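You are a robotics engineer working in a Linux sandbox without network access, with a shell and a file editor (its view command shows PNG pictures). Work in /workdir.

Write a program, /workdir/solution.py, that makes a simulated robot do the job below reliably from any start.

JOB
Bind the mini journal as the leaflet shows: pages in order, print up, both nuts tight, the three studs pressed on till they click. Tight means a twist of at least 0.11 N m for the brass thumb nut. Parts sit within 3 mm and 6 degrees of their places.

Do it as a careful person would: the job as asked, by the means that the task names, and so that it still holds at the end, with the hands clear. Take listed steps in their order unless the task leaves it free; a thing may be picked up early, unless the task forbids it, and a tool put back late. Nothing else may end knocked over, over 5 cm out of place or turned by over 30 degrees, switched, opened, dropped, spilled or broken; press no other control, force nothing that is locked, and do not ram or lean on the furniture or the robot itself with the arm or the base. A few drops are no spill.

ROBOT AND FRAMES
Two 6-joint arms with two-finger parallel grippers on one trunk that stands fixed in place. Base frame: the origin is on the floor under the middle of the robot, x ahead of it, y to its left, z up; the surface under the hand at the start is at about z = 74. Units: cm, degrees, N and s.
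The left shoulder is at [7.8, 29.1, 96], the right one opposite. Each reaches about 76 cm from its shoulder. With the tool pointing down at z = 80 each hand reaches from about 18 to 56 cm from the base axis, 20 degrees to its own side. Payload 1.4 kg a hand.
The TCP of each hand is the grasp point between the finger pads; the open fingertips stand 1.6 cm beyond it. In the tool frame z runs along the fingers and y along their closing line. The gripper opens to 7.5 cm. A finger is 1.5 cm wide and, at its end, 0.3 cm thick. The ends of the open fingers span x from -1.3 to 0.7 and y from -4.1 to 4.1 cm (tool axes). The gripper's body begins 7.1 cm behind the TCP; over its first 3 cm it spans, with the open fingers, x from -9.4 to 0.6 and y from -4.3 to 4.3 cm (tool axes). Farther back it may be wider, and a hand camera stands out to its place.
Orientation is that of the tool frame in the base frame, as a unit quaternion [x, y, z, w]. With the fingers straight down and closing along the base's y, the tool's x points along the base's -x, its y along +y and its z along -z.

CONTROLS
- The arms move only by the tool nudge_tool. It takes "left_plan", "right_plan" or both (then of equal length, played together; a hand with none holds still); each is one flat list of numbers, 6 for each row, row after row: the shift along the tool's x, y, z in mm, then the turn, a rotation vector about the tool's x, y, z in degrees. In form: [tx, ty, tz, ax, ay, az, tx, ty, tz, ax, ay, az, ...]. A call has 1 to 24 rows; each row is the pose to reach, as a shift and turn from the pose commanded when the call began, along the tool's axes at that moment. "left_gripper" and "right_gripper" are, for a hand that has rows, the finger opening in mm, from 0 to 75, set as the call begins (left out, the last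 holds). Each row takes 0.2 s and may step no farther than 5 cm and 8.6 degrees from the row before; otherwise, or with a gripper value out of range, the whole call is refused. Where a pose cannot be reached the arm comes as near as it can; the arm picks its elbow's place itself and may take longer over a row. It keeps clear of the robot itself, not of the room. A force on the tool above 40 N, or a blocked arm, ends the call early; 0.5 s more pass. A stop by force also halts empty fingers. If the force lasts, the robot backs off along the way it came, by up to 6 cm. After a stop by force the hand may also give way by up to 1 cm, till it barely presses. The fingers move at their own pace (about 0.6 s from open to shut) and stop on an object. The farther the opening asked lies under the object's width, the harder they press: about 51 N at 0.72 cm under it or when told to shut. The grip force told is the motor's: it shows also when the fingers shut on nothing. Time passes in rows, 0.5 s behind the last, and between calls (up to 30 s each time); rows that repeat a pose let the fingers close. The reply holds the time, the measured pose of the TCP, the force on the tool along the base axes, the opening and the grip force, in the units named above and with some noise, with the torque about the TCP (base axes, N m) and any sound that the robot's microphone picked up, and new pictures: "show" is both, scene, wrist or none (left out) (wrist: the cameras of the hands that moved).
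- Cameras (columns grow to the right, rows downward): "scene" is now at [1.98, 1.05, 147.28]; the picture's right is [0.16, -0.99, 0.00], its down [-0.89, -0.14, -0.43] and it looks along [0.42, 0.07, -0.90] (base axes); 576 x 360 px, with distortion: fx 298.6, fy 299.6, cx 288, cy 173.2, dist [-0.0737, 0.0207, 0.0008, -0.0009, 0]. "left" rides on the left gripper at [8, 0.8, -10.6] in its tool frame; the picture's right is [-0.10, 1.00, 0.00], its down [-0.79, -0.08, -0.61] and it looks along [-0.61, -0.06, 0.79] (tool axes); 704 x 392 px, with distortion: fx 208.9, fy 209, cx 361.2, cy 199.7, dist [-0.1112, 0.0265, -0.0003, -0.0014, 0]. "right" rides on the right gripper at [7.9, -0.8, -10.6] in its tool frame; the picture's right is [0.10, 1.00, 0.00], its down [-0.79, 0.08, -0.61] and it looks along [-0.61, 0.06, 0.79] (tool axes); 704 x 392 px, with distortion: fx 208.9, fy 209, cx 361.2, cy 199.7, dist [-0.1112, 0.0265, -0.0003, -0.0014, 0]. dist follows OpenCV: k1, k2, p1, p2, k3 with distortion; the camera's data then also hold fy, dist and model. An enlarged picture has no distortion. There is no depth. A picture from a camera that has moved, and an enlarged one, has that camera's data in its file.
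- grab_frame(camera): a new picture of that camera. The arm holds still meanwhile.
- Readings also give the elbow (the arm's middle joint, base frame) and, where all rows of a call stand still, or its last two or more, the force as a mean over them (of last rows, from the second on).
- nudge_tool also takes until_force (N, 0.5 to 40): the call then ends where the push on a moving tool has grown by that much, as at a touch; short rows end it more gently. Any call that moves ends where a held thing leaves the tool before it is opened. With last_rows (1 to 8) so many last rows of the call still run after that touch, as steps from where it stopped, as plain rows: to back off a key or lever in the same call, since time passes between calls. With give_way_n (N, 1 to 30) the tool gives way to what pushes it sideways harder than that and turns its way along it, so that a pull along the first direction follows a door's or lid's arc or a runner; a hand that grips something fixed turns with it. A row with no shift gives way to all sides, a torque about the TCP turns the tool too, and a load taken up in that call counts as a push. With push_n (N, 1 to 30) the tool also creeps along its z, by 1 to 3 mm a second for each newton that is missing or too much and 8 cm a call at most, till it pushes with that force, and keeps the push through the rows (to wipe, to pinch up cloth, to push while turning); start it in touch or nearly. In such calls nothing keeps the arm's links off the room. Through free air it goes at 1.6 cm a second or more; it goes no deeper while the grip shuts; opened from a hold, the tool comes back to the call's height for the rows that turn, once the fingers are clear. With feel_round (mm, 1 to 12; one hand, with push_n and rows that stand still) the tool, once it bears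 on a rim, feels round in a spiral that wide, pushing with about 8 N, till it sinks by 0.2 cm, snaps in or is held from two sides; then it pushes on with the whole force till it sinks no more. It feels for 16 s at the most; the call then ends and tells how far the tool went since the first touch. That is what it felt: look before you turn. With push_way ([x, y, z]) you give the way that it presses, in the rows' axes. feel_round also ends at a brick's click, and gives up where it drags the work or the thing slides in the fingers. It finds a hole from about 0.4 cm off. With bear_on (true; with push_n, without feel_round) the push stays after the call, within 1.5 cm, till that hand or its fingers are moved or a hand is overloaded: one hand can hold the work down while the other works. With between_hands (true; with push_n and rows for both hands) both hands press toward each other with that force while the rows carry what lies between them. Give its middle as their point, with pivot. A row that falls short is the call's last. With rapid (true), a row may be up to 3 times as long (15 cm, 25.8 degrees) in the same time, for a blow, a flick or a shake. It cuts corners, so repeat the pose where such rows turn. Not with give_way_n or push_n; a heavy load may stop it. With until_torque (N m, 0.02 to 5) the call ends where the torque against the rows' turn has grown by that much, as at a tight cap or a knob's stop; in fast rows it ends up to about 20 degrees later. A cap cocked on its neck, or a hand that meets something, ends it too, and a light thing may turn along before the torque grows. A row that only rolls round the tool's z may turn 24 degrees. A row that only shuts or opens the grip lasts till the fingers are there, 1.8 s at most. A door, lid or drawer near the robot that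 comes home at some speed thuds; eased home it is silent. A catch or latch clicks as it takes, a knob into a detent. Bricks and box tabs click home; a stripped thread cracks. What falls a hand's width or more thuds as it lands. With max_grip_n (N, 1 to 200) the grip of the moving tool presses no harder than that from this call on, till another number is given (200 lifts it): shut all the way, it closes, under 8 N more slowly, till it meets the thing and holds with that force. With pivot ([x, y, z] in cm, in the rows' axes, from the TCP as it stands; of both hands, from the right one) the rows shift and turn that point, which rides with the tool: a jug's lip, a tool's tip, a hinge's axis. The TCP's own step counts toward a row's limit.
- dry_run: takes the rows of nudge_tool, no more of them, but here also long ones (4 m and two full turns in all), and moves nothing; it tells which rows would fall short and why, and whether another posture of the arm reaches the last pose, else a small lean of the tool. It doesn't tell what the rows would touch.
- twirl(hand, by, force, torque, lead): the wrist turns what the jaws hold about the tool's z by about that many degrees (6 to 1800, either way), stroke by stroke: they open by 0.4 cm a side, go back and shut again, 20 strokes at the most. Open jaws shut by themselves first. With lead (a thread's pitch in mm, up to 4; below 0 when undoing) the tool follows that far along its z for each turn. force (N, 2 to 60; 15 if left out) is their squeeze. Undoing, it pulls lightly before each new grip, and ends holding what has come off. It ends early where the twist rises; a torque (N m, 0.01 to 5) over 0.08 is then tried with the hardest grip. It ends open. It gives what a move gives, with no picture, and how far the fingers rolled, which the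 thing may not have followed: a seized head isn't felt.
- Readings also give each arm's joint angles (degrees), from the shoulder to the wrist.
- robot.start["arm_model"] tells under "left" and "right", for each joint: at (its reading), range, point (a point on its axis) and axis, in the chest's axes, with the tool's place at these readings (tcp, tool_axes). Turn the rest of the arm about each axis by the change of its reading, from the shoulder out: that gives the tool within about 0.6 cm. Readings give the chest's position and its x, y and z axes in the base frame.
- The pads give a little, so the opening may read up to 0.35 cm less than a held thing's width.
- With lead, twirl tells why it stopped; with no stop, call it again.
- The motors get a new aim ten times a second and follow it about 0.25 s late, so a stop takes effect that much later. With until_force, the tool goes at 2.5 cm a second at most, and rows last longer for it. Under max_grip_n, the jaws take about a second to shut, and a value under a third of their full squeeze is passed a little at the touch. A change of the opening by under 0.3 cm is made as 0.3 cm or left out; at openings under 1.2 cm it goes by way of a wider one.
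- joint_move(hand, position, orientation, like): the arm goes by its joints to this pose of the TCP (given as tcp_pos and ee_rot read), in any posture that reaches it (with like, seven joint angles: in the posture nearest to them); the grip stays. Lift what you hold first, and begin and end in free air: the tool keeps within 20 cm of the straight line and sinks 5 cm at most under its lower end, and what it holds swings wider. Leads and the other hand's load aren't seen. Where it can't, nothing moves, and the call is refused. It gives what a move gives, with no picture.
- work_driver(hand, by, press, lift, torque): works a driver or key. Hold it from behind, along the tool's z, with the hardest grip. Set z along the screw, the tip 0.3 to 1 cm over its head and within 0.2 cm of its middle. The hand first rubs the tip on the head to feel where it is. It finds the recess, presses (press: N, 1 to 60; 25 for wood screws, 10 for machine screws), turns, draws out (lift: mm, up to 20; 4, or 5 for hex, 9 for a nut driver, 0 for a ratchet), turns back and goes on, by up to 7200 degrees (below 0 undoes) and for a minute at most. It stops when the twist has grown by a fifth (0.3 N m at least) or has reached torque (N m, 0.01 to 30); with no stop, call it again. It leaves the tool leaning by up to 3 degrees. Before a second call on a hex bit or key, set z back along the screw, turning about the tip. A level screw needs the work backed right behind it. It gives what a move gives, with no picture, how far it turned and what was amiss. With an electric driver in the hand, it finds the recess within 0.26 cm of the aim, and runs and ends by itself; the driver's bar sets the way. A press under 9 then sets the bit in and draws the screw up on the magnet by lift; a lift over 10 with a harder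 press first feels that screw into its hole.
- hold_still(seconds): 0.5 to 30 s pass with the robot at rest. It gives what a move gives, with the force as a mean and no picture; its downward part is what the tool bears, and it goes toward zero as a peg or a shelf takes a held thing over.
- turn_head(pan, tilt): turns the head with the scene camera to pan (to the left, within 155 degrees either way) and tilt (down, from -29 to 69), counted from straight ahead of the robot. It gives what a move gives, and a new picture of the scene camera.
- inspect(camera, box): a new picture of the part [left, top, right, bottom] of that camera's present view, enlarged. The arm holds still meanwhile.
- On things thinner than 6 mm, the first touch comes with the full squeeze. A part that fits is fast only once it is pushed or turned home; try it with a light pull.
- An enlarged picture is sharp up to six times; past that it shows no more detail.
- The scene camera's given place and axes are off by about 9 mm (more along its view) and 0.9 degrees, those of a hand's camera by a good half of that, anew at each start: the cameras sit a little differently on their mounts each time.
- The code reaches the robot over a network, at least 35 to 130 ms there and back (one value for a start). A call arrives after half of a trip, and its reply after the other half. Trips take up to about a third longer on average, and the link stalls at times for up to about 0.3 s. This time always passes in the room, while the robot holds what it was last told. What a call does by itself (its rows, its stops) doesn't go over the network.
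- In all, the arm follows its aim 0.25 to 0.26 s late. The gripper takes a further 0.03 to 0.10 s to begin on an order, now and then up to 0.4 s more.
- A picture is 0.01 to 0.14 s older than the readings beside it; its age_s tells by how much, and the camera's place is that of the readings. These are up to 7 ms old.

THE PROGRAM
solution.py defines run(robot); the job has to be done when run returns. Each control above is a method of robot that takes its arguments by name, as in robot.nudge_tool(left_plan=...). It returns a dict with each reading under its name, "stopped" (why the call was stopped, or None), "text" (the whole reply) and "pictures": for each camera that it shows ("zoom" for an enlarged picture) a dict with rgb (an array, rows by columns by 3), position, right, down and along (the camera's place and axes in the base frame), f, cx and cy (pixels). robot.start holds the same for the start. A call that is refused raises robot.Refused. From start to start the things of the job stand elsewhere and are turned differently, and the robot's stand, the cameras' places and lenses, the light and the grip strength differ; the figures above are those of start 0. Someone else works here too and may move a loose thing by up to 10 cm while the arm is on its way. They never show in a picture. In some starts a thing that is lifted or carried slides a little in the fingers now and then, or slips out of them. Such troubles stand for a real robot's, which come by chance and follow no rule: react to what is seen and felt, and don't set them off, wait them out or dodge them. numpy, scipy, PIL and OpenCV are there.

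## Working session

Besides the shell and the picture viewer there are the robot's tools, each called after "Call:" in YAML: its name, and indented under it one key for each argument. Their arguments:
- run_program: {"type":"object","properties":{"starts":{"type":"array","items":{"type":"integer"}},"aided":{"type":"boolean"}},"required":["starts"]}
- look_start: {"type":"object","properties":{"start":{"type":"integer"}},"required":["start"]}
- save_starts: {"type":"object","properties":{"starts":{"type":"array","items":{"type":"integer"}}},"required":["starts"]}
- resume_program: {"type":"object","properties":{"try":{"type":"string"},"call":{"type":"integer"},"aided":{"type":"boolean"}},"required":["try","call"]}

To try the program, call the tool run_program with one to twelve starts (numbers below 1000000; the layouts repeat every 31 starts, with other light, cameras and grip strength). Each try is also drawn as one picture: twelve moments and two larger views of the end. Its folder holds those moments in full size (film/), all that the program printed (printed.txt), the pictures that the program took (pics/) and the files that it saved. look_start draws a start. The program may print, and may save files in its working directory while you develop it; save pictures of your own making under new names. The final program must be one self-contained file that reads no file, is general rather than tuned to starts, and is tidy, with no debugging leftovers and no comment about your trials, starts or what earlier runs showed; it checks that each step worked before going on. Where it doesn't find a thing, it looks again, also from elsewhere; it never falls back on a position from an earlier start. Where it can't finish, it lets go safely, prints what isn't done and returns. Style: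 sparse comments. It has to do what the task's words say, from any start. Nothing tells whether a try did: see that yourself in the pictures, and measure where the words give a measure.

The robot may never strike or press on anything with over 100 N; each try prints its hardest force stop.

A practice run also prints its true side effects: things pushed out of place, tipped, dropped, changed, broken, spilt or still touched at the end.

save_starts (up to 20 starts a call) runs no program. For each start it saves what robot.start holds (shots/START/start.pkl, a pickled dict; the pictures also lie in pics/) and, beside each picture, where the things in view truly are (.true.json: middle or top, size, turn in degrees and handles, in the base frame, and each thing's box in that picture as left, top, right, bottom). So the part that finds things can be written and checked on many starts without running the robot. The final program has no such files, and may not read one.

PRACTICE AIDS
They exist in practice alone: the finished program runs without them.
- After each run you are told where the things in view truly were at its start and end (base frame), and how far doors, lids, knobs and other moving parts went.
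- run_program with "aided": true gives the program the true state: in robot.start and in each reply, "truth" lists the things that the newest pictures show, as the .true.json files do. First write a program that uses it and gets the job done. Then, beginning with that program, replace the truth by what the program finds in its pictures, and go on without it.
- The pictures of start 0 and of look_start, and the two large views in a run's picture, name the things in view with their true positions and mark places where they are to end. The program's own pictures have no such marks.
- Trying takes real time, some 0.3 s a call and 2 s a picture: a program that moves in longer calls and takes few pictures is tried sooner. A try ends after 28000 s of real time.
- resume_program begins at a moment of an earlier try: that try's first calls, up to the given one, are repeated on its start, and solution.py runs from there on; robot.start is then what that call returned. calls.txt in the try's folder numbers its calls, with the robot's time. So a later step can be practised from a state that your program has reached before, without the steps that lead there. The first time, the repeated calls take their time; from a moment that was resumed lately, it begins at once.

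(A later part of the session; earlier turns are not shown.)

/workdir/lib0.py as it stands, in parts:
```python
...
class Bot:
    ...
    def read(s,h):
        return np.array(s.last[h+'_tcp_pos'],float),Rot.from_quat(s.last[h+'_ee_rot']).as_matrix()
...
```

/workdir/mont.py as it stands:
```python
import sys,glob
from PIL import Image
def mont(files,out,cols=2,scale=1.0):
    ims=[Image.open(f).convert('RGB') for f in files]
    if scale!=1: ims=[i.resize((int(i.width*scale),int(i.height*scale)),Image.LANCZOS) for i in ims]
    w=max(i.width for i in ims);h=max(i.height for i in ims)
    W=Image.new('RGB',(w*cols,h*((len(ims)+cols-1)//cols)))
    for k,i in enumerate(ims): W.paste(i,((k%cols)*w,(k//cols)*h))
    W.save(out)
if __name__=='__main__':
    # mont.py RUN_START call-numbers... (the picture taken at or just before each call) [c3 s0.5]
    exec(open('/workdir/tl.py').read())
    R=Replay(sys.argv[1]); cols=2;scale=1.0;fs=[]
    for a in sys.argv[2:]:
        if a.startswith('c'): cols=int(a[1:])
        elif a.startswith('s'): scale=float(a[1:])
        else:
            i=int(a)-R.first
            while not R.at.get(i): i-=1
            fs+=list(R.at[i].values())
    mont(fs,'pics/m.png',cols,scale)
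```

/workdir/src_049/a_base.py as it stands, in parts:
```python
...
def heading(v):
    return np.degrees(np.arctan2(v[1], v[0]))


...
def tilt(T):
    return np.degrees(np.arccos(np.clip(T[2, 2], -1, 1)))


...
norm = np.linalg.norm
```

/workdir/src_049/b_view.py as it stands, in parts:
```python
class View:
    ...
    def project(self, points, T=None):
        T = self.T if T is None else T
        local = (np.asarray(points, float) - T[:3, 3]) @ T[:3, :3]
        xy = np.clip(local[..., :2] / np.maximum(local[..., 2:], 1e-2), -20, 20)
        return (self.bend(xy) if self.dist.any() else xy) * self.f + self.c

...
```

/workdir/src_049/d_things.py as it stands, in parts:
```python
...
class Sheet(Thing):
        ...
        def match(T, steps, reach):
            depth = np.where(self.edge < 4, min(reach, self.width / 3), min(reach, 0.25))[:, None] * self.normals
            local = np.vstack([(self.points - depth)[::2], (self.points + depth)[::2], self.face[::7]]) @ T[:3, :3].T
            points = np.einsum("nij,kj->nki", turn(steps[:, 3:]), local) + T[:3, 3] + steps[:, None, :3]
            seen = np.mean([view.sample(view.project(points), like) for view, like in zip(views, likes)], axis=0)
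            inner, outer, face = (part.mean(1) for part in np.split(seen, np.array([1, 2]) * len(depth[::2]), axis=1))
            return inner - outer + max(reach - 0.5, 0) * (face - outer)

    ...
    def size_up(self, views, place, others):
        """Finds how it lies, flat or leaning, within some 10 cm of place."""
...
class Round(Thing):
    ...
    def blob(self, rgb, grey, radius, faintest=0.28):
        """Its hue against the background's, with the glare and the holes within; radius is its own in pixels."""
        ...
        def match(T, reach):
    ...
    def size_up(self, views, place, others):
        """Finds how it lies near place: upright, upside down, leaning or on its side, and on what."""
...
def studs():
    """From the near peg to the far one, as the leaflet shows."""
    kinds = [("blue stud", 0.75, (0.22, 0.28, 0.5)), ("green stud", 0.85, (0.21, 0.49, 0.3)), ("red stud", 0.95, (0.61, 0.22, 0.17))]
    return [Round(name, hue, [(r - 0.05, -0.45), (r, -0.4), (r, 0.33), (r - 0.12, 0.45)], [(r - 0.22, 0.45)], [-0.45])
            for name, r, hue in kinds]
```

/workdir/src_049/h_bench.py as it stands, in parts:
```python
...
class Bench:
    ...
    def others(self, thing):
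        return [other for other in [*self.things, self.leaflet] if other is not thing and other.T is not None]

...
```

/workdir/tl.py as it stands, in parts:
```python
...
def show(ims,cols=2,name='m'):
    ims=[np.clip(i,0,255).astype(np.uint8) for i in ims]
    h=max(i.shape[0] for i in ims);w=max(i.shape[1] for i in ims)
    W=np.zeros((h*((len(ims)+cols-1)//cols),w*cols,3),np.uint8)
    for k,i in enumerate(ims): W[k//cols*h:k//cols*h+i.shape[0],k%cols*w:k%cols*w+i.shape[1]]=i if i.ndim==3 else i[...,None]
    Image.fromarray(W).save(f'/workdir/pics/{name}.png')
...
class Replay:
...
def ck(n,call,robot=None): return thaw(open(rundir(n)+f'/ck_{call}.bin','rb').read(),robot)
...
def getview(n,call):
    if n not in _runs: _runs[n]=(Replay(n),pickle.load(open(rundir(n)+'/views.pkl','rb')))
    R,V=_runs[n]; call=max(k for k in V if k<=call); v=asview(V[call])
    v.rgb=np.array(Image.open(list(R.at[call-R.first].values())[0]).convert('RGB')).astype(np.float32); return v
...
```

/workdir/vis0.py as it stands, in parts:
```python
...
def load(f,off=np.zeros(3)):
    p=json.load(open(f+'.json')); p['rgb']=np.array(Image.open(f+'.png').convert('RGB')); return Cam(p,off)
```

```bash
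cd /workdir; grep -h leaflet runs/049_*/dbg.txt | uniq | head -20; for d in runs/049_*; do echo "$(basename $d): "; grep -E "TROUBLE|REFUSED" $d/dbg.txt | cut -c1-170; done; awk '/DONE blue stud/{f=1} f' runs/049_start224/dbg.txt | cut -c1-220 | head -90
```

```text
[9 12]    leaflet [21.95  6.  ] -4.0
[10 13]    leaflet [21.78  0.  ] 6.0
[689 1139]    leaflet [21.78  0.  ] 6.0
[701 1157]    leaflet [21.78  0.  ] 6.0
[724 1203]    leaflet [21.78  0.  ] 6.0
[736 1221]    leaflet [21.78  0.  ] 6.0
[759 1266]    leaflet [21.78  0.  ] 6.0
[771 1284]    leaflet [21.78  0.  ] 6.0
[10 13]    leaflet [24.87 11.92] -10.0
[9 13]    leaflet [22.73  8.  ] -2.0
[9 12]    leaflet [20.37 11.26] -6.0
[9 12]    leaflet [21.82 -9.25] 4.0
049_start219: 
049_start224: 
[680 1129] TROUBLE the green stud isn't where it was expected
[692 1147] TROUBLE the green stud isn't where it was expected
[715 1193] TROUBLE the green stud is nowhere to be seen
[727 1211] TROUBLE the green stud isn't where it was expected
[750 1256] TROUBLE the green stud is nowhere to be seen
[762 1275] TROUBLE the green stud isn't where it was expected
[785 1319] TROUBLE the green stud is nowhere to be seen
049_start237: 
049_start239: 
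049_start244: 
[669 1179] TROUBLE the green stud isn't where it was expected
049_start246: 
[618 1054] DONE blue stud
[618 1054] CHECKPOINT 618
[621 1058]    lies [ 9.51 -3.07 75.35] tilt 0.01 105.74 [1.19, 0.39, 0.37] 0.9 True 78 [([57.0, 10.4, 75.3], -23.0, 0)]
[621 1058] == green stud 1.85 left lean 20 yaw 310 cost 2.0 then None 0 None 1.7 1.6 bank 0
[625 1073]    still [-0.01  0.02  0.  ] 0.65 56
[628 1075]    between [-0.06 -0.03 -0.  ] 0.82 34
[629 1076]    settled [ 0.03  0.09 -0.07 -0.32  0.01  0.79] 55.0
[632 1078]    watch [ 9.49 -3.11 75.35] slip [ 0.03 -0.11  0.01  0.79  0.63  0.16] 0.72 31
[635 1082]    watch [ 0.05 -1.04 82.62] slip [0.   0.   0.   0.04 0.05 0.01] 0.72 102
[636 1082]    pin [-0.08 -0.97 80.14] [-0.06  0.01] 0.97
[638 1082]    watch [ 0.05 -1.04 82.64] slip [-0.    0.    0.    0.04  0.05  0.01] 0.68 102
[638 1082]    line [ 7.02 -2.86  0.07 -4.54 -0.05 -0.05 -0.  ] 93.9
[641 1085]    watch [-0.07 -1.04 80.97] slip [ 0.01 -0.    0.01  0.1   0.06  0.01] 0.68 94
[641 1085]    line [ 0.91  0.78  0.    0.47 -0.01 -0.05 -0.03] 96.1
[644 1086]    watch [-0.01 -0.99 81.05] slip [-0.    0.    0.    0.11  0.06  0.  ] 0.67 93
[644 1086]    line [ 0.2  -0.31  0.    0.23 -0.1  -0.    0.05] 96.1
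[649 1091]    watch [ 0.   -0.99 80.63] slip [-0.   -0.    0.    0.05  0.07  0.  ] 0.58 92
[649 1091]    dip [ 0.08 -0.02 -0.14] 0.46 [1.3, -1.0, 0.2]
[650 1092]    press 8 [0.7, 0.0, 5.9] [-0.63 -0.73 82.11] None None
[651 1094]    press 12 [0.1, 0.5, 10.5] [-0.66 -0.67 82.01] None None
[652 1095]    press 16 [0.2, 0.4, 13.8] [-0.84 -0.68 81.9 ] None None
[653 1097]    press 20 [0.7, -0.4, 18.9] [-0.94 -0.63 81.82] None None
[654 1098]    press 24 [0.4, -0.1, 21.7] [-1.15 -0.57 81.62] None None
[655 1099]    press 28 [1.1, -0.3, 25.4] [-1.26 -0.54 81.49] None None
[656 1101]    press 32 [0.6, -1.1, 28.2] [-1.44 -0.45 81.06] None None
[661 1105]    sits [-0.1  -0.04 -0.04  0.1   0.06  0.  ] 0.67 125
[671 1119]    press 8 [-0.6, -0.4, 6.5] [ 0.15 -1.04 82.73] None None
[672 1121]    press 12 [-1.7, -0.7, 8.9] [ 0.17 -1.03 82.63] None None
[673 1122]    press 16 [-0.5, -0.6, 14.5] [ 0.16 -1.04 82.55] None None
[674 1124]    press 20 [0.3, -1.3, 16.7] [ 0.11 -1.15 82.44] None None
[675 1125]    press 24 [1.5, -0.9, 1.1] [ 0.11 -2.07 81.63] None stopped in row 4 (left hand): the force on the tool passed its limit at 40 N (the readings are from after the stop); the commanded pose is now the measured
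[680 1129] TROUBLE the green stud isn't where it was expected
[689 1139]    leaflet [21.78  0.  ] 6.0
[689 1139]    spot green stud 0.66 [-1.49 -0.58 80.41]
[692 1147] TROUBLE the green stud isn't where it was expected
[701 1157]    leaflet [21.78  0.  ] 6.0
[701 1157]    spot green stud 0.19 [-1.49 -0.58 80.41]
[703 1165]    sweep 13 -5 0.0 [16.84 -6.23 74.45]
[705 1168]    sweep 13 5 0.0 [ 16.11 -18.49  74.45]
[707 1171]    sweep 0 0 0.16 [-1.67 -0.76 80.41]
[709 1174]    sweep -12 0 0.11 [-1.93 -0.76 80.41]
[712 1183]    sweep 5 -24 0.0 [14.49 -1.45 75.35]
[715 1193]    sweep 5 24 0.0 [ 7.97 -1.76 75.35]
[715 1193] TROUBLE the green stud is nowhere to be seen
[724 1203]    leaflet [21.78  0.  ] 6.0
[724 1203]    spot green stud 0.66 [-1.49 -0.58 80.41]
[727 1211] TROUBLE the green stud isn't where it was expected
[736 1221]    leaflet [21.78  0.  ] 6.0
[736 1221]    spot green stud 0.19 [-1.49 -0.58 80.41]
[738 1229]    sweep 13 -5 0.0 [20.46 -7.65 74.45]
[740 1232]    sweep 13 5 0.0 [17.69 24.43 74.45]
[742 1234]    sweep 0 0 0.16 [-1.67 -0.76 80.41]
[744 1237]    sweep -12 0 0.1 [-1.93 -0.76 80.41]
[747 1247]    sweep 5 -24 0.0 [14.34 -1.45 75.35]
[750 1256]    sweep 5 24 0.0 [ 2.99 17.4  75.35]
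[750 1256] TROUBLE the green stud is nowhere to be seen
[759 1266]    leaflet [21.78  0.  ] 6.0
[759 1266]    spot green stud 0.64 [-1.64 -0.58 80.41]
[762 1275] TROUBLE the green stud isn't where it was expected
[771 1284]    leaflet [21.78  0.  ] 6.0
[771 1284]    spot green stud 0.19 [-1.49 -0.58 80.41]
[773 1292]    sweep 13 -5 0.0 [17.47  2.57 74.45]
[775 1295]    sweep 13 5 0.0 [17.37 24.42 74.45]
[777 1297]    sweep 0 0 0.16 [-1.66 -0.76 80.41]
[779 1300]    sweep -12 0 0.1 [-1.93 -0.76 80.41]
[782 1310]    sweep 5 -24 0.0 [14.79 -4.32 75.35]
[785 1319]    sweep 5 24 0.0 [ 4.35 19.21 75.35]
[785 1319] TROUBLE the green stud is nowhere to be seen
[788 1324] CHECKPOINT 788
[791 1328]    lies [-6.93 -8.41 75.35] tilt 0.02 88.0 [2.24, 1.33, 1.29] 0.97 True 90 [([40.5, 5.0, 75.3], -23.0, 0)]
[791 1328] == red stud -0.8 left lean 0 yaw 320 cost 1.2 then None 0 None 1.9 1.6 bank 0
[795 1340]    still [-0.06 -0.05  0.  ] 0.95 69
[798 1342]    between [0.01 0.01 0.  ] 0.97 55
[801 1346]    settled [ 0.01 -0.03 -0.03  0.03  0.39 -0.17] 73.9
[804 1347]    watch [-6.98 -8.48 75.34] slip [-0.01 -0.04  0.    0.25  0.1  -0.09] 0.7 63
[807 1352]    watch [ 3.61 -1.16 82.55] slip [-0.    0.01 -0.    0.06  0.03 -0.01] 0.67 70
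[808 1352]    pin [ 3.58 -0.94 80.14] [-0.    0.02] 0.88
[810 1352]    watch [ 3.6  -1.16 82.54] slip [-0.    0.    0.    0.05  0.03 -0.  ] 0.67 71
[810 1352]    line [ 7.77 -0.29 -0.03 -4.27 -0.01 -0.13  0.01] 51.8
[813 1354]    watch [ 3.67 -0.88 80.91] slip [-0.   -0.    0.    0.06  0.03 -0.01] 0.65 58
[813 1354]    line [-0.74 -1.3   0.    0.63 -0.02 -0.01  0.  ] 56.0
[818 1358]    watch [ 3.73 -0.93 81.06] slip [-0.    0.   -0.    0.05  0.03 -0.  ] 0.65 60
[818 1358]    line [-1.07 -0.92  0.    0.17 -0.02  0.01  0.13] 56.1
[822 1361]    watch [ 3.62 -0.98 81.01] slip [ 0.    0.    0.    0.03  0.03 -0.  ] 0.65 59
[822 1361]    line [ 0.47  0.16  0.    0.34  0.02 -0.02  0.02] 56.2
[826 1364]    watch [ 3.52 -0.95 80.49] slip [ 0.   -0.    0.    0.01 -0.   -0.  ] 0.7 57
[826 1364]    dip [-0.07 -0.01 -0.28] 0.18 [0.5, 0.1, -0.7]
[827 1366]    press 8 [1.3, -0.1, 8.4] [ 3.49 -1.08 81.77] None None
[828 1367]    press 12 [2.7, -1.7, 11.5] [ 3.46 -1.06 81.65] None None
[829 1368]    press 16 [1.7, -0.9, 16.3] [ 3.43 -1.06 81.54] None None
```

```bash
cd /workdir; python3 - <<'E'
exec(open('tl.py').read())
R=Replay('49_224')
for i in range(640,682):
    n,k,r=R.log[i]
    t=r.get('truth'); t=t['things'] if isinstance(t,dict) else t or []
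    t=[(x['centre'],x['yaw'],x['tilt']) for x in t if 'green cover' in x['name']]
    print(i,n,r.get('heard'),r.get('left_tcp_pos'),r.get('left_contact_force'),r.get('left_grip_width'),r.get('left_finger_force'),t)
print(R.log[655][2]['text'][:900])
E
sed -n '/\[826 /,$p' runs/049_start224/dbg.txt | cut -c1-200; python3 mont.py 49_224 644 649 660 661 668 680 c3 s0.7
```

```text
640 inspect None None None None None [([47.3, 12.5, 81.1], 5.0, 1)]
641 inspect None None None None None [([47.3, 12.5, 81.1], 5.0, 1)]
642 nudge_tool None [47.25, 12.09, 82.98] [-0.2, -0.5, 0.9] 1.56 41.8 [([47.4, 12.6, 81.2], 4.0, 1)]
643 inspect None None None None None [([47.4, 12.6, 81.2], 4.0, 1)]
644 inspect None None None None None [([47.4, 12.6, 81.2], 4.0, 1)]
645 nudge_tool None [47.14, 12.15, 82.51] [-1.6, 0.7, 0.3] 1.56 42.0 [([47.3, 12.6, 80.8], 4.0, 1)]
646 nudge_tool None [47.17, 12.15, 82.51] [-0.2, 0.8, 1.2] 1.56 42.3 [([47.3, 12.6, 80.8], 4.0, 1)]
647 nudge_tool None [47.27, 12.1, 82.57] [1.3, -1.0, 0.2] 1.56 42.0 [([47.4, 12.6, 80.8], 4.0, 1)]
648 inspect None None None None None [([47.4, 12.6, 80.8], 4.0, 1)]
649 inspect None None None None None [([47.4, 12.6, 80.8], 4.0, 1)]
650 nudge_tool None [47.03, 12.14, 82.34] [0.7, 0.0, 5.9] 1.56 42.5 [([47.2, 12.6, 80.7], 4.0, 1)]
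651 nudge_tool None [47.0, 12.2, 82.24] [0.1, 0.5, 10.5] 1.56 42.6 [([47.2, 12.6, 80.7], 4.0, 1)]
652 nudge_tool None [46.82, 12.19, 82.12] [0.2, 0.4, 13.8] 1.56 41.9 [([47.2, 12.7, 80.7], 4.0, 1)]
653 nudge_tool None [46.72, 12.24, 82.04] [0.7, -0.4, 18.9] 1.56 42.2 [([47.2, 12.7, 80.7], 4.0, 1)]
654 nudge_tool None [46.5, 12.29, 81.82] [0.4, -0.1, 21.7] 1.56 42.3 [([47.1, 12.7, 80.7], 4.0, 1)]
655 nudge_tool None [46.39, 12.32, 81.69] [1.1, -0.3, 25.4] 1.56 42.5 [([47.1, 12.7, 80.7], 4.0, 1)]
656 nudge_tool None [46.21, 12.41, 81.24] [0.6, -1.1, 28.2] 1.56 42.5 [([47.1, 12.7, 80.7], 4.0, 1)]
657 nudge_tool None [47.08, 12.21, 82.47] [-0.4, 0.9, 2.5] 1.56 41.6 [([47.1, 12.7, 80.7], 4.0, 1)]
658 nudge_tool None [47.21, 12.15, 82.54] [-0.3, 0.2, 0.4] 2.96 0.0 [([47.0, 12.7, 80.6], 4.0, 23)]
659 nudge_tool None [47.38, 12.09, 86.58] [0.2, -1.4, 0.5] 2.96 0.0 [([47.0, 12.7, 80.6], 4.0, 23)]
660 inspect None None None None None [([47.0, 12.7, 80.6], 4.0, 23)]
661 inspect None None None None None [([47.0, 12.7, 80.6], 4.0, 23)]
662 nudge_tool None [47.66, 12.09, 84.43] [3.8, -2.3, -1.0] 0.0 17.5 [([47.0, 12.7, 80.6], 4.0, 23)]
663 inspect None None None None None [([47.0, 12.7, 80.6], 4.0, 23)]
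664 nudge_tool None [47.46, 12.02, 83.3] [-0.2, -0.2, -0.4] 0.0 17.2 [([47.0, 12.7, 80.6], 4.0, 23)]
665 inspect None None None None None [([47.0, 12.7, 80.6], 4.0, 23)]
666 nudge_tool None [47.85, 11.88, 83.23] [0.9, -0.6, -0.3] 0.0 17.0 [([47.0, 12.7, 80.6], 4.0, 23)]
667 nudge_tool None [47.68, 11.95, 83.28] [-0.2, 0.0, 0.5] 0.0 17.4 [([47.0, 12.7, 80.6], 4.0, 23)]
668 nudge_tool None [47.69, 12.01, 82.92] [2.2, -0.1, 0.6] 0.0 17.4 [([46.9, 12.8, 80.7], 4.0, 14)]
669 nudge_tool None [47.71, 11.94, 82.85] [-1.2, 0.0, 0.7] 0.0 17.2 [([46.8, 12.8, 80.7], 3.0, 2)]
670 nudge_tool None [47.64, 11.99, 82.85] [-3.1, 1.8, -0.7] 0.0 17.5 [([46.8, 12.8, 80.7], 3.0, 5)]
671 nudge_tool None [47.72, 11.96, 82.66] [-0.6, -0.4, 6.5] 0.0 17.2 [([46.8, 12.8, 80.7], 3.0, 2)]
672 nudge_tool None [47.74, 11.97, 82.56] [-1.7, -0.7, 8.9] 0.0 17.8 [([46.8, 12.8, 80.7], 3.0, 2)]
673 nudge_tool None [47.73, 11.96, 82.48] [-0.5, -0.6, 14.5] 0.0 16.8 [([46.8, 12.7, 80.7], 3.0, 4)]
674 nudge_tool None [47.68, 11.85, 82.36] [0.3, -1.3, 16.7] 0.0 17.4 [([46.7, 12.7, 80.7], 3.0, 5)]
675 nudge_tool None [47.68, 10.91, 81.57] [1.5, -0.9, 1.1] 0.0 0.0 [([45.7, 12.8, 80.8], -4.0, 90)]
676 nudge_tool None [47.49, 11.83, 82.03] [-1.4, -0.3, -0.8] 0.0 0.2 [([45.7, 12.8, 80.8], -4.0, 90)]
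677 nudge_tool None [47.62, 11.88, 85.57] [4.5, -1.8, -0.7] 0.0 0.0 [([45.7, 12.8, 80.8], -4.0, 90)]
678 nudge_tool None [47.54, 11.96, 85.49] [0.5, 0.3, -0.6] 5.04 0.1 [([45.7, 12.8, 80.8], -4.0, 90)]
679 inspect None None None None None [([45.7, 12.8, 80.8], -4.0, 90)]
680 inspect None None None None None [([45.7, 12.8, 80.8], -4.0, 90)]
681 nudge_tool None [47.54, 11.93, 85.49] [0.8, -1.1, -0.2] 5.84 0.0 [([45.7, 12.8, 80.8], -4.0, 90)]
time_s: 1099.3
left_tcp_pos: [46.39, 12.32, 81.69]
left_ee_rot: [0.211, 0.96, -0.03, 0.181]
left_contact_force: [1.1, -0.3, 25.4]
left_mean force: [0.66, -0.41, 25.0]
left_moment: [-0.1, -0.15, 0.01]
left_grip_width: 1.56
left_finger_force: 42.5
left_joint angles: [24.1, 35.3, 0.0, 96.4, 27.1, 90.9, -0.9]
left_elbow: [21.8, 23.0, 117.49]
right_tcp_pos: [24.08, -39.28, 99.96]
right_ee_rot: [-0.041, 0.999, -0.002, -0.021]
right_contact_force: [0.4, 1.0, 0.2]
right_mean force: [-0.02, -0.18, -0.09]
right_moment: [0.01, 0.02, 0.02]
right_grip_width: 2.36
right_finger_force: 0.0
right_joint angles: [-20.9, -4.7, 0.0, 105.1, 81.7, 91.1, -25.6]
right_elbow: [5.91, -29.88, 122.29]
left joints allow a turn about the tool's z of: [120.0, -120.0]
chest position: [-0.02, -0.02, 96.01]
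chest axes: [[1.0, 0.0, 0.0004], [0.0, 1.0, 0.0001], [-0.0004, -0.0001, 1.0]]
head pan, tilt: [0.1, 58.0]
[826 1364]    watch [ 3.52 -0.95 80.49] slip [ 0.   -0.    0.    0.01 -0.   -0.  ] 0.7 57
[826 1364]    dip [-0.07 -0.01 -0.28] 0.18 [0.5, 0.1, -0.7]
[827 1366]    press 8 [1.3, -0.1, 8.4] [ 3.49 -1.08 81.77] None None
[828 1367]    press 12 [2.7, -1.7, 11.5] [ 3.46 -1.06 81.65] None None
[829 1368]    press 16 [1.7, -0.9, 16.3] [ 3.43 -1.06 81.54] None None
[830 1370]    press 20 [0.4, -1.0, 17.6] [ 3.44 -1.11 81.36] snap None
[835 1374]    sits [ 0.01  0.03 -0.01  0.12  0.1  -0.  ] 0.83 83
[835 1374] DONE red stud
```

View /workdir/pics/m.png

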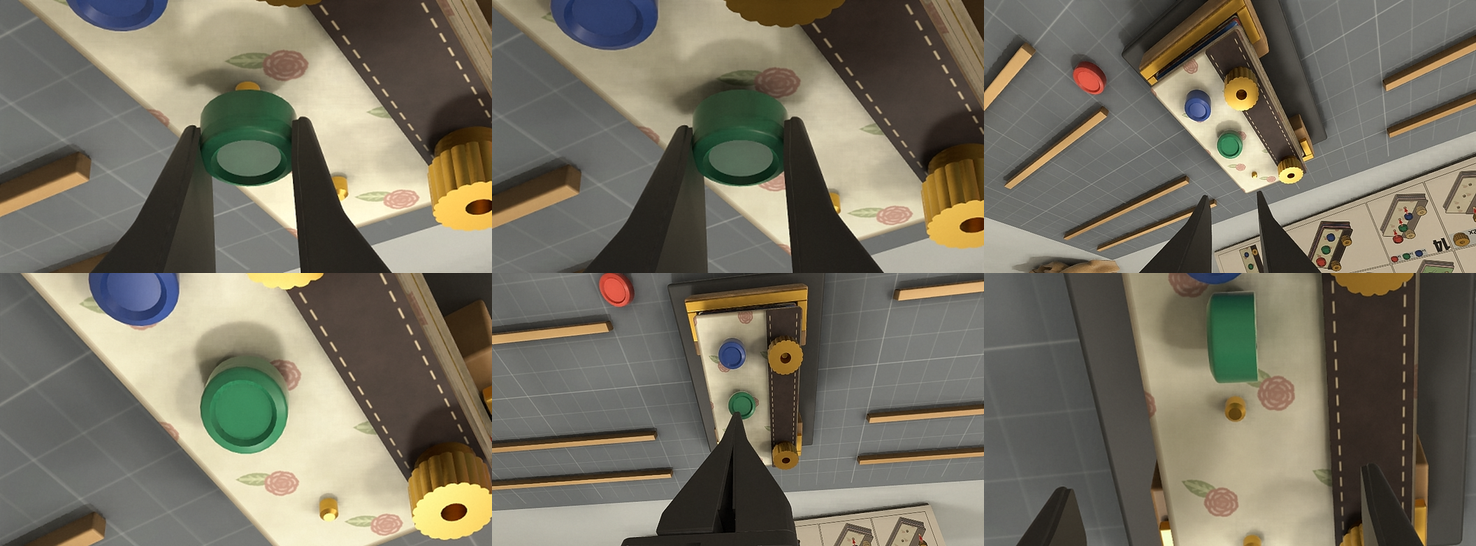

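```bash
cd /workdir; cat > t87.py <<'E'
import glob,re,pickle,numpy as np,sys
np.set_printoptions(linewidth=200,suppress=True,precision=2)
num=lambda s:np.array([float(x) for x in re.findall(r'-?\d+\.?\d*(?:e-?\d+)?',s)])
rows=[]
for d in sorted(glob.glob('runs/04[4-9]_*')+glob.glob('runs/05*')):
    if '047' in d: continue
    try: log=pickle.load(open(d+'/log.pkl','rb'))
    except: continue
    L=open(d+'/dbg.txt').read().split('\n'); name=None; o=None
    for x in (log[0][2].get('truth') or {'things':[]})['things'] if isinstance(log[0][2].get('truth'),dict) else log[0][2].get('truth') or []:
        if x['name']=='red page': o=np.r_[np.round((np.array(x['centre'][:2])-[-7.5,23]-[2.5,3.5])/5)*5+[2.5,3.5],0]
    if o is None: continue
    for i,l in enumerate(L):
        m=re.match(r'\[(\d+) \d+\] == (\w+ \w+)',l)
        if m and 'strokes' not in l: name=m.group(2); lean=num(l.split('lean')[1])[0] if 'lean' in l else 0
        if ' pin ' in l: pin=num(l.split('pin')[1])[:3]
        if ' dip ' in l and name and ('stud' in name or 'nut' in name):
            c=int(l[1:].split()[0]); off=num(l.split('dip')[1])[:3]; est=num(L[i-1].split('watch')[1])[:3]
            t=log[c][2].get('truth'); t=t['things'] if isinstance(t,dict) else t or []
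            t=[np.array(x['centre'])-o for x in t if (name.split()[0]+' cover' if 'stud' in name else 'nut') in x['name']]
            if not t: continue
            t=min(t,key=lambda p:np.linalg.norm(p-est))
            nxt=[]
            for k in L[i+1:]:
                if ' press ' in k: nxt.append(k)
                else: break
            snap=[int(num(k.split('press')[1])[0]) for k in nxt if 'snap' in k]
            rows.append((d[5:],c,name,lean,off,est-t,t[2],snap,len(nxt)))
for kind in ('stud','nut'):
    r=[x for x in rows if kind in x[2]]; e=np.array([x[5] for x in r]); print(kind,len(r),'err mean',e.mean(0),'sd',e.std(0))
    for x in r:
        if kind=='stud' and (not x[7] or x[4][2]>-0.17 or abs(x[5][2])>0.11) or kind=='nut' and (x[4][2]>-0.33 or abs(x[5][2])>0.11): print('  ',*x[:6],round(x[6],1),*x[7:])
    print(np.percentile([x[4][2] for x in r if x[7] or kind=='nut'],[0,10,50,90,100]), np.unique([x[7][0] for x in r if x[7]],return_counts=True))
E
python3 t87.py
```

```text
stud 120 err mean [ 0.02  0.02 -0.05] sd [0.05 0.06 0.09]
   044_start0 752 blue stud 0.0 [-0.08  0.03 -0.27] [ 0.08 -0.05 -0.3 ] 80.8 [24] 5
   044_start0 829 green stud 0.0 [ 0.01 -0.03 -0.37] [ 0.04 -0.06 -0.21] 80.6 [20] 4
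   044_start10 635 blue stud 15.0 [-0.03 -0.09 -0.24] [ 0.11  0.16 -0.27] 80.8 [] 8
   044_start10 704 blue stud 0.0 [-0.03  0.02 -0.26] [ 0.09 -0.01 -0.19] 80.7 [16] 3
   044_start10 774 green stud 0.0 [ 0.05 -0.04 -0.29] [ 0.12 -0.04 -0.22] 80.7 [20] 4
   044_start4 526 blue stud 0.0 [-0.1  -0.07 -0.44] [ 0.02  0.27 -0.47] 80.8 [] 8
   044_start4 674 green stud 0.0 [-0.07 -0.07 -0.29] [ 0.16  0.19 -0.42] 80.9 [20] 4
   044_start4 742 red stud 0.0 [-0.01 -0.   -0.29] [ 0.01  0.02 -0.12] 80.6 [20] 4
   044_start8 1100 red stud 25.0 [ 0.04 -0.05 -0.18] [ 0.24 -0.07 -0.21] 80.8 [12] 2
   045_start56 823 red stud 30.0 [ 0.16 -0.11  0.04] [-0.04  0.15  0.01] 80.8 [] 0
   045_start56 831 red stud 30.0 [ 0.2  -0.08  0.04] [-0.    0.18  0.01] 80.8 [] 0
   045_start56 845 red stud 30.0 [ 0.29 -0.15  0.03] [0.   0.11 0.  ] 80.8 [] 0
   045_start56 862 red stud 30.0 [ 0.23 -0.04  0.03] [-0.06  0.13  0.  ] 80.8 [] 0
   046_start147 735 red stud 30.0 [0.21 0.02 0.02] [-0.05  0.01 -0.01] 80.8 [] 0
   048_start162 1003 red stud 0.0 [ 0.16 -0.21  0.04] [0.03 0.12 0.01] 80.8 [] 0
   048_start162 1056 red stud 0.0 [ 0.08 -0.17  0.17] [0.04 0.05 0.04] 80.9 [] 0
   048_start162 1109 red stud 0.0 [ 0.2  -0.15  0.07] [0.05 0.07 0.04] 80.8 [] 0
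   048_start162 1159 red stud 0.0 [ 0.08 -0.16  0.03] [0.04 0.07 0.  ] 80.8 [] 0
   048_start170 828 red stud 20.0 [-0.    0.06 -0.16] [ 0.04 -0.12 -0.19] 80.8 [32] 7
   048_start171 680 green stud 0.0 [-0.12 -0.09 -0.15] [ 0.1   0.11 -0.18] 80.8 [] 7
   048_start171 837 red stud 0.0 [-0.01  0.03 -0.35] [ 0.02  0.09 -0.18] 80.6 [20] 4
   049_start224 649 green stud 20.0 [ 0.08 -0.02 -0.14] [ 0.1  -0.09 -0.17] 80.8 [] 7
   049_start237 659 red stud 0.0 [-0.06  0.02 -0.06] [-0.02  0.01 -0.09] 80.8 [] 0
   049_start246 680 red stud 0.0 [-0.02  0.   -0.2 ] [ 0.04 -0.07 -0.23] 80.8 [16] 3
[-0.38 -0.34 -0.27 -0.23 -0.16] (array([12, 16, 20, 24, 32]), array([ 1, 51, 52,  1,  1]))
nut 75 err mean [ 0.03  0.02 -0.02] sd [0.06 0.05 0.06]
   046_start133 487 far nut 40.0 [ 0.   -0.05 -0.01] [ 0.03  0.04 -0.01] 81.8 [] 0
   048_start157 465 near nut 25.0 [-0.05  0.05 -0.17] [ 0.27 -0.13 -0.17] 81.8 [] 0
   048_start157 478 near nut 25.0 [-0.02 -0.07 -0.17] [ 0.2  -0.15 -0.17] 81.8 [] 0
   048_start157 495 near nut 25.0 [ 0.09  0.03 -0.15] [ 0.21 -0.16 -0.15] 81.8 [] 0
   048_start157 506 near nut 25.0 [-0.05 -0.   -0.16] [ 0.18 -0.1  -0.16] 81.8 [] 0
   048_start182 661 far nut 15.0 [ 0.04 -0.05 -0.1 ] [ 0.08  0.08 -0.1 ] 81.8 [] 0
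   049_start219 340 near nut 25.0 [ 0.02  0.03 -0.04] [ 0.08 -0.02 -0.04] 81.8 [] 0
   049_start224 331 near nut 25.0 [-0.01  0.04 -0.05] [ 0.11 -0.07 -0.05] 81.8 [] 0
[-0.57 -0.52 -0.46 -0.24 -0.01] (array([], dtype=float64), array([], dtype=int64))
```

```bash
cd /workdir; cat > t88.py <<'E'
import glob,re,pickle,numpy as np,sys
np.set_printoptions(linewidth=200,suppress=True,precision=2)
num=lambda s:np.array([float(x) for x in re.findall(r'-?\d+\.?\d*(?:e-?\d+)?',s)])
for run,c,name in [('044_start0',752,'blue'),('044_start4',526,'blue'),('044_start4',674,'green'),('044_start8',1100,'red'),('048_start170',828,'red'),('048_start171',680,'green'),('049_start224',649,'green'),('049_start246',680,'red'),('048_start157',465,'nut')]:
    d='runs/'+run; log=pickle.load(open(d+'/log.pkl','rb')); L=open(d+'/dbg.txt').read().split('\n')
    things=lambda r:(lambda t:t['things'] if isinstance(t,dict) else t or [])(r.get('truth'))
    x=[x for x in things(log[0][2]) if x['name']=='red page'][0]; o=np.r_[np.round((np.array(x['centre'][:2])-[-7.5,23]-[2.5,3.5])/5)*5+[2.5,3.5],0]
    end=[i for i,l in enumerate(L) if l.startswith(f'[{c} ')][-1]; st=max(i for i in range(end) if '==' in L[i])
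    print(run,L[st][:90])
    for l in L[st+1:end+1]:
        if 'watch' in l:
            k=int(l[1:].split()[0]); est=num(l.split('watch')[1])
            t=min([np.array(x['centre'])-o for x in things(log[k][2]) if (name+' cover' if name!='nut' else name) in x['name']],key=lambda p:np.linalg.norm(p-est[:3]))
            print('    ',k,t,'err',est[:3]-t,'slip',est[3:6],est[-2:])
        elif 'between' in l or 'settled' in l: print('    ',l[:100])
E
python3 t88.py
```

```text
044_start0 [688 1213] == blue stud -0.7 left lean 0 yaw 290 cost 1.3 then None 0 None 1.5 1.6
     [695 1228]    between [-0.01  0.01 -0.  ] 0.62 17
     [695 1228]    settled [-0.03 -0.04  0.01 -0.03 -0.17 -0.05] 109.4
     698 [-10.2  -2.9  75.4] err [-0.02  0.07 -0.06] slip [-0.02 -0.03 -0.  ] [ 0.53 17.  ]
     701 [-3.5 -1.  82.7] err [-0.02 -0.01 -0.04] slip [ 0. -0.  0.] [  0.38 132.  ]
     704 [-3.5 -1.  82.7] err [-0.02 -0.01 -0.04] slip [-0. -0. -0.] [  0.37 132.  ]
     707 [-3.6 -1.  81. ] err [ 0.03 -0.08 -0.29] slip [ 0.08 -0.1  -0.19] [  0.33 120.  ]
     713 [-3.5 -0.9 81.5] err [ 0.04 -0.04 -0.24] slip [ 0.  0. -0.] [  0.32 120.  ]
     719 [-3.5 -0.9 81.5] err [ 0.03 -0.07 -0.28] slip [-0. -0. -0.] [  0.32 119.  ]
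     725 [-3.6 -0.9 81.4] err [ 0.09 -0.11 -0.26] slip [ 0. -0.  0.] [  0.35 123.  ]
     731 [-3.6 -0.9 81.5] err [ 0.11 -0.11 -0.26] slip [ 0.  0. -0.] [  0.28 122.  ]
     737 [-3.5 -0.9 81.5] err [ 0.05 -0.07 -0.24] slip [0.01 0.   0.  ] [  0.32 121.  ]
     743 [-3.5 -1.1 81.5] err [ 0.07 -0.03 -0.24] slip [-0.  0. -0.] [  0.35 126.  ]
     749 [-3.5 -1.  81.5] err [ 0.04 -0.05 -0.23] slip [ 0. -0.  0.] [  0.33 123.  ]
     752 [-3.8 -0.8 80.8] err [ 0.08 -0.05 -0.3 ] slip [-0.01 -0.01 -0.  ] [  0.23 120.  ]
044_start4 [501 929] == blue stud -0.55 right lean 0 yaw 270 cost 1.45 then None 0 None 1.5 1.6
     [508 944]    between [-0.    0.09 -0.  ] 0.36 13
     [510 946]    settled [ 0.1  -0.01 -0.02 -0.1  -0.52 -0.01] 129.4
     513 [-10.1 -38.9  74.5] err [ 0.02 -0.15 -0.38] slip [ 0.04 -0.27 -0.35] [ 0.45 13.  ]
     517 [-3.6 -1.  83. ] err [ 0.02  0.24 -0.47] slip [ 0.02  0.06 -0.12] [ 0.4 68. ]
     520 [-3.6 -1.  83. ] err [ 0.03  0.23 -0.48] slip [ 0.   -0.01 -0.  ] [ 0.42 67.  ]
     523 [-3.5 -1.1 81.7] err [-0.02  0.29 -0.44] slip [ 0. -0. -0.] [ 0.35 60.  ]
     526 [-3.8 -1.3 80.8] err [ 0.02  0.27 -0.47] slip [-0.  0. -0.] [ 0.32 60.  ]
044_start4 [619 1092] == green stud -0.73 right lean 0 yaw 10 cost 1.27 then None 0 None 1.7 1.6
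     [626 1110]    between [-0.03 -0.01 -0.  ] 0.48 33
     [626 1110]    settled [ 0.03 -0.04 -0.09 -0.14 -0.11 -0.2 ] 107.2
     629 [-2.1 -8.1 75.5] err [ 0.05 -0.01 -0.14] slip [0.12 0.02 0.  ] [ 0.42 32.  ]
     632 [ 0.  -1.  82.8] err [ 0.03 -0.01 -0.11] slip [0.03 0.01 0.02] [  0.33 139.  ]
     635 [ 0.  -1.1 82.8] err [ 0.02  0.1  -0.08] slip [0.   0.01 0.01] [  0.43 141.  ]
     638 [-0.1 -1.1 81.2] err [ 0.17  0.18 -0.41] slip [ 0.08  0.11 -0.3 ] [  0.32 129.  ]
     644 [-0.1 -1.2 81.5] err [ 0.1   0.15 -0.41] slip [ 0.01 -0.    0.  ] [  0.4 130. ]
     650 [ 0.  -1.1 81.5] err [ 0.11  0.13 -0.42] slip [0. 0. 0.] [  0.38 128.  ]
     656 [ 0.  -1.2 81.5] err [ 0.16  0.2  -0.41] slip [ 0. -0. -0.] [  0.37 128.  ]
     662 [-0.1 -1.  81.6] err [ 0.16  0.16 -0.38] slip [ 0. -0.  0.] [  0.33 128.  ]
     666 [ 0.  -1.1 81.6] err [ 0.13  0.11 -0.38] slip [ 0. -0. -0.] [  0.4 132. ]
     671 [-0.1 -1.1 81.6] err [ 0.18  0.15 -0.43] slip [-0. -0. -0.] [  0.4 130. ]
     674 [-0.3 -1.3 80.9] err [ 0.16  0.19 -0.42] slip [-0. -0. -0.] [  0.35 123.  ]
044_start8 [1065 1802] == red stud -0.34 left lean 25 yaw 330 cost 1.66 then None 0 None 1.9 1.6
     [1072 1824]    between [-0.05  0.03  0.  ] 0.63 53
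     [1072 1824]    settled [ 0.01  0.09 -0.07 -0.19 -0.01  0.09] 59.6
     1075 [ 0.2 -8.1 75.5] err [ 0.16 -0.07 -0.15] slip [ 0.13 -0.09  0.01] [ 0.7 55. ]
     1078 [ 3.5 -0.8 83. ] err [ 0.19 -0.09 -0.16] slip [0.   0.   0.01] [ 0.67 83.  ]
     1081 [ 3.5 -0.8 83. ] err [ 0.2  -0.09 -0.17] slip [-0. -0.  0.] [ 0.68 84.  ]
     1084 [ 3.2 -0.8 81.3] err [ 0.22 -0.07 -0.17] slip [-0.  0. -0.] [ 0.7 77. ]
     1089 [ 3.4 -0.8 81.3] err [ 0.22 -0.08 -0.15] slip [-0.  0. -0.] [ 0.68 76.  ]
     1095 [ 3.4 -0.9 81.4] err [ 0.19 -0.08 -0.21] slip [0. 0. 0.] [ 0.7 78. ]
     1100 [ 3.3 -0.9 80.8] err [ 0.24 -0.07 -0.21] slip [-0. -0. -0.] [ 0.65 75.  ]
048_start170 [796 1279] == red stud 0.32 left lean 20 yaw 340 cost 1.99 then None 0 None 1.9 1.6 bank 0
     [803 1297]    between [-0.07  0.02 -0.01] 0.42 20
     [806 1301]    settled [ 0.11  0.02 -0.02  0.26 -0.23  0.07] 51.8
     809 [ 9.3  1.7 75.6] err [ 0.15 -0.15 -0.2 ] slip [ 0.16 -0.16  0.01] [ 0.45 17.  ]
     812 [ 3.7 -0.7 82.9] err [ 0.01 -0.13 -0.15] slip [0.02 0.   0.01] [ 0.57 83.  ]
     815 [ 3.7 -0.7 82.9] err [ 0.04 -0.11 -0.15] slip [ 0.03  0.02 -0.  ] [ 0.57 82.  ]
     818 [ 3.6 -0.8 81.1] err [ 0.06 -0.08 -0.14] slip [ 0.  0. -0.] [ 0.6 75. ]
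     823 [ 3.6 -0.8 81.3] err [ 0.08 -0.17 -0.2 ] slip [0.01 0.   0.  ] [ 0.63 73.  ]
     828 [ 3.5 -0.8 80.8] err [ 0.04 -0.12 -0.19] slip [-0.01 -0.   -0.  ] [ 0.52 74.  ]
048_start171 [649 1128] == green stud -0.51 right lean 0 yaw 110 cost 1.49 then None 0 None 1.7 1.6 ban
     [658 1154]    between [0.01 0.01 0.  ] 0.83 52
     [660 1156]    settled [-0.01  0.1   0.06 -0.09  0.07  0.24] 61.6
     663 [-4.3  7.3 75.5] err [-0.04  0.1  -0.16] slip [-0.07  0.12  0.01] [ 0.57 55.  ]
     666 [ 0.1 -1.  82.9] err [ 0.12  0.05 -0.15] slip [ 0. -0.  0.] [  0.65 131.  ]
     669 [ 0.1 -1.  82.9] err [ 0.12  0.05 -0.15] slip [-0. -0. -0.] [  0.63 130.  ]
     672 [ 0.  -1.  81.2] err [ 0.1   0.12 -0.17] slip [0. 0. 0.] [  0.67 118.  ]
     675 [ 0.  -1.  81.2] err [ 0.07  0.04 -0.14] slip [-0.  0.  0.] [  0.65 117.  ]
     680 [-0.2 -1.2 80.8] err [ 0.1   0.11 -0.18] slip [ 0. -0.  0.] [  0.63 115.  ]
049_start224 [621 1058] == green stud 1.85 left lean 20 yaw 310 cost 2.0 then None 0 None 1.7 1.6 bank 
     [628 1075]    between [-0.06 -0.03 -0.  ] 0.82 34
     [629 1076]    settled [ 0.03  0.09 -0.07 -0.32  0.01  0.79] 55.0
     632 [ 9.4 -3.  75.5] err [ 0.09 -0.11 -0.15] slip [ 0.03 -0.11  0.01] [ 0.72 31.  ]
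     635 [-0.1 -1.  82.8] err [ 0.15 -0.04 -0.18] slip [0. 0. 0.] [  0.72 102.  ]
     638 [-0.1 -1.  82.8] err [ 0.15 -0.04 -0.16] slip [-0.  0.  0.] [  0.68 102.  ]
     641 [-0.2 -1.  81.1] err [ 0.13 -0.04 -0.13] slip [ 0.01 -0.    0.01] [ 0.68 94.  ]
     644 [-0.1 -0.9 81.2] err [ 0.09 -0.09 -0.15] slip [-0.  0.  0.] [ 0.67 93.  ]
     649 [-0.1 -0.9 80.8] err [ 0.1  -0.09 -0.17] slip [-0. -0.  0.] [ 0.58 92.  ]
049_start246 [652 1092] == red stud 0.14 left lean 0 yaw 220 cost 2.14 then None 0 None 1.9 1.6 bank 0
     [660 1114]    between [0.   0.02 0.  ] 0.95 50
     [663 1118]    settled [-0.04 -0.03  0.07  0.15  0.28  0.05] 52.3
     666 [ 5.2 -8.4 75.6] err [-0.14 -0.2  -0.19] slip [-0.1  -0.05  0.01] [ 0.62 58.  ]
     669 [ 3.6 -0.9 82.9] err [-0.01 -0.1  -0.18] slip [-0.01 -0.    0.  ] [ 0.73 67.  ]
     672 [ 3.6 -0.9 82.9] err [-0.03 -0.13 -0.18] slip [-0. -0.  0.] [ 0.7 67. ]
     675 [ 3.6 -0.8 81.2] err [ 0.05 -0.07 -0.18] slip [ 0.    0.01 -0.  ] [ 0.7 62. ]
     680 [ 3.5 -0.8 80.8] err [ 0.04 -0.07 -0.23] slip [ 0. -0.  0.] [ 0.68 58.  ]
048_start157 [435 602] == near nut 2.1 left lean 25 yaw 330 cost 1.6 then None 0 None 1.78 1.6 bank 0
     [442 620]    between [-0.04  0.02 -0.  ] 0.87 23
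     [443 621]    settled [-0.09  0.12  0.05 -0.11 -0.05 -0.08] 46.4
     446 [16.8 -3.5 74.7] err [ 0.27 -0.16 -0.16] slip [ 0.37 -0.25  0.03] [ 0.57 22.  ]
     449 [-3.7  2.1 83.8] err [ 0.22 -0.17 -0.15] slip [-0.  0. -0.] [  0.57 103.  ]
     452 [-3.7  2.1 83.8] err [ 0.22 -0.17 -0.15] slip [-0.  0.  0.] [  0.58 102.  ]
     455 [-3.7  2.  82.4] err [ 0.24 -0.11 -0.21] slip [-0.   -0.01  0.  ] [ 0.38 96.  ]
     460 [-3.8  2.  82.3] err [ 0.19 -0.11 -0.14] slip [0.   0.01 0.  ] [ 0.42 98.  ]
     465 [-4.   2.1 81.8] err [ 0.27 -0.13 -0.17] slip [-0.   -0.01  0.01] [  0.37 104.  ]
```

```bash
cd /workdir; cat > t89.py <<'E'
exec(open('tl.py').read())
say=lambda *a:None
R=Replay('49_224'); b=ck('49_224',618,R); t=b.studs[1]; t.T=None
ims=[]
for c in (692,727,762):
    v=getview('49_224',c); place=np.array([-1.49,-0.58,80.41])
    try: T=t.size_up([v],place,b.others(t))
    except Trouble as e: print(e)
    for s,su,F in t.fits[:4]: print(round(s,2),round(su,2),F[:3,3],round(tilt(F)),round(heading(F[:3,2])))
    scale = 14 * norm(place - v.T[:3, 3]) / v.f[0] / t.radius
    corner = v.project(place) - 60 / scale
    cr = cv2.warpAffine(cv2.GaussianBlur(v.rgb, (0, 0), 0.4 / scale), np.c_[scale * np.eye(2), -scale * corner], (120, 120))
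    ims+= [cv2.resize(cr,None,fx=3,fy=3),cv2.resize(np.dstack([255*t.blob(cr,v.grey,14)]*3),None,fx=3,fy=3)]
show(ims,6)
E
python3 t89.py
```

```text
the green stud isn't where it was expected
0.97 0.32 [-0.5  -1.05 80.83] 92 85
0.97 0.15 [-0.72 -1.35 80.83] 87 152
0.93 0.2 [-0.67 -1.34 80.84] 80 141
0.85 0.3 [-0.5  -1.02 80.8 ] 83 -96
the green stud isn't where it was expected
1.34 0.15 [-0.74 -0.36 80.41] 0 99
1.15 0.3 [-0.8  -0.39 80.81] 98 -179
1.15 0.23 [-0.78 -0.38 80.81] 89 135
1.11 0.28 [-0.78 -0.42 80.8 ] 94 -48
the green stud isn't where it was expected
1.16 0.33 [-0.78 -0.33 80.79] 98 -179
1.16 0.33 [-0.78 -1.06 80.81] 99 177
1.05 0.38 [-0.74 -1.31 80.83] 94 -179
1.03 0.32 [-0.75 -1.07 80.81] 82 -2
```

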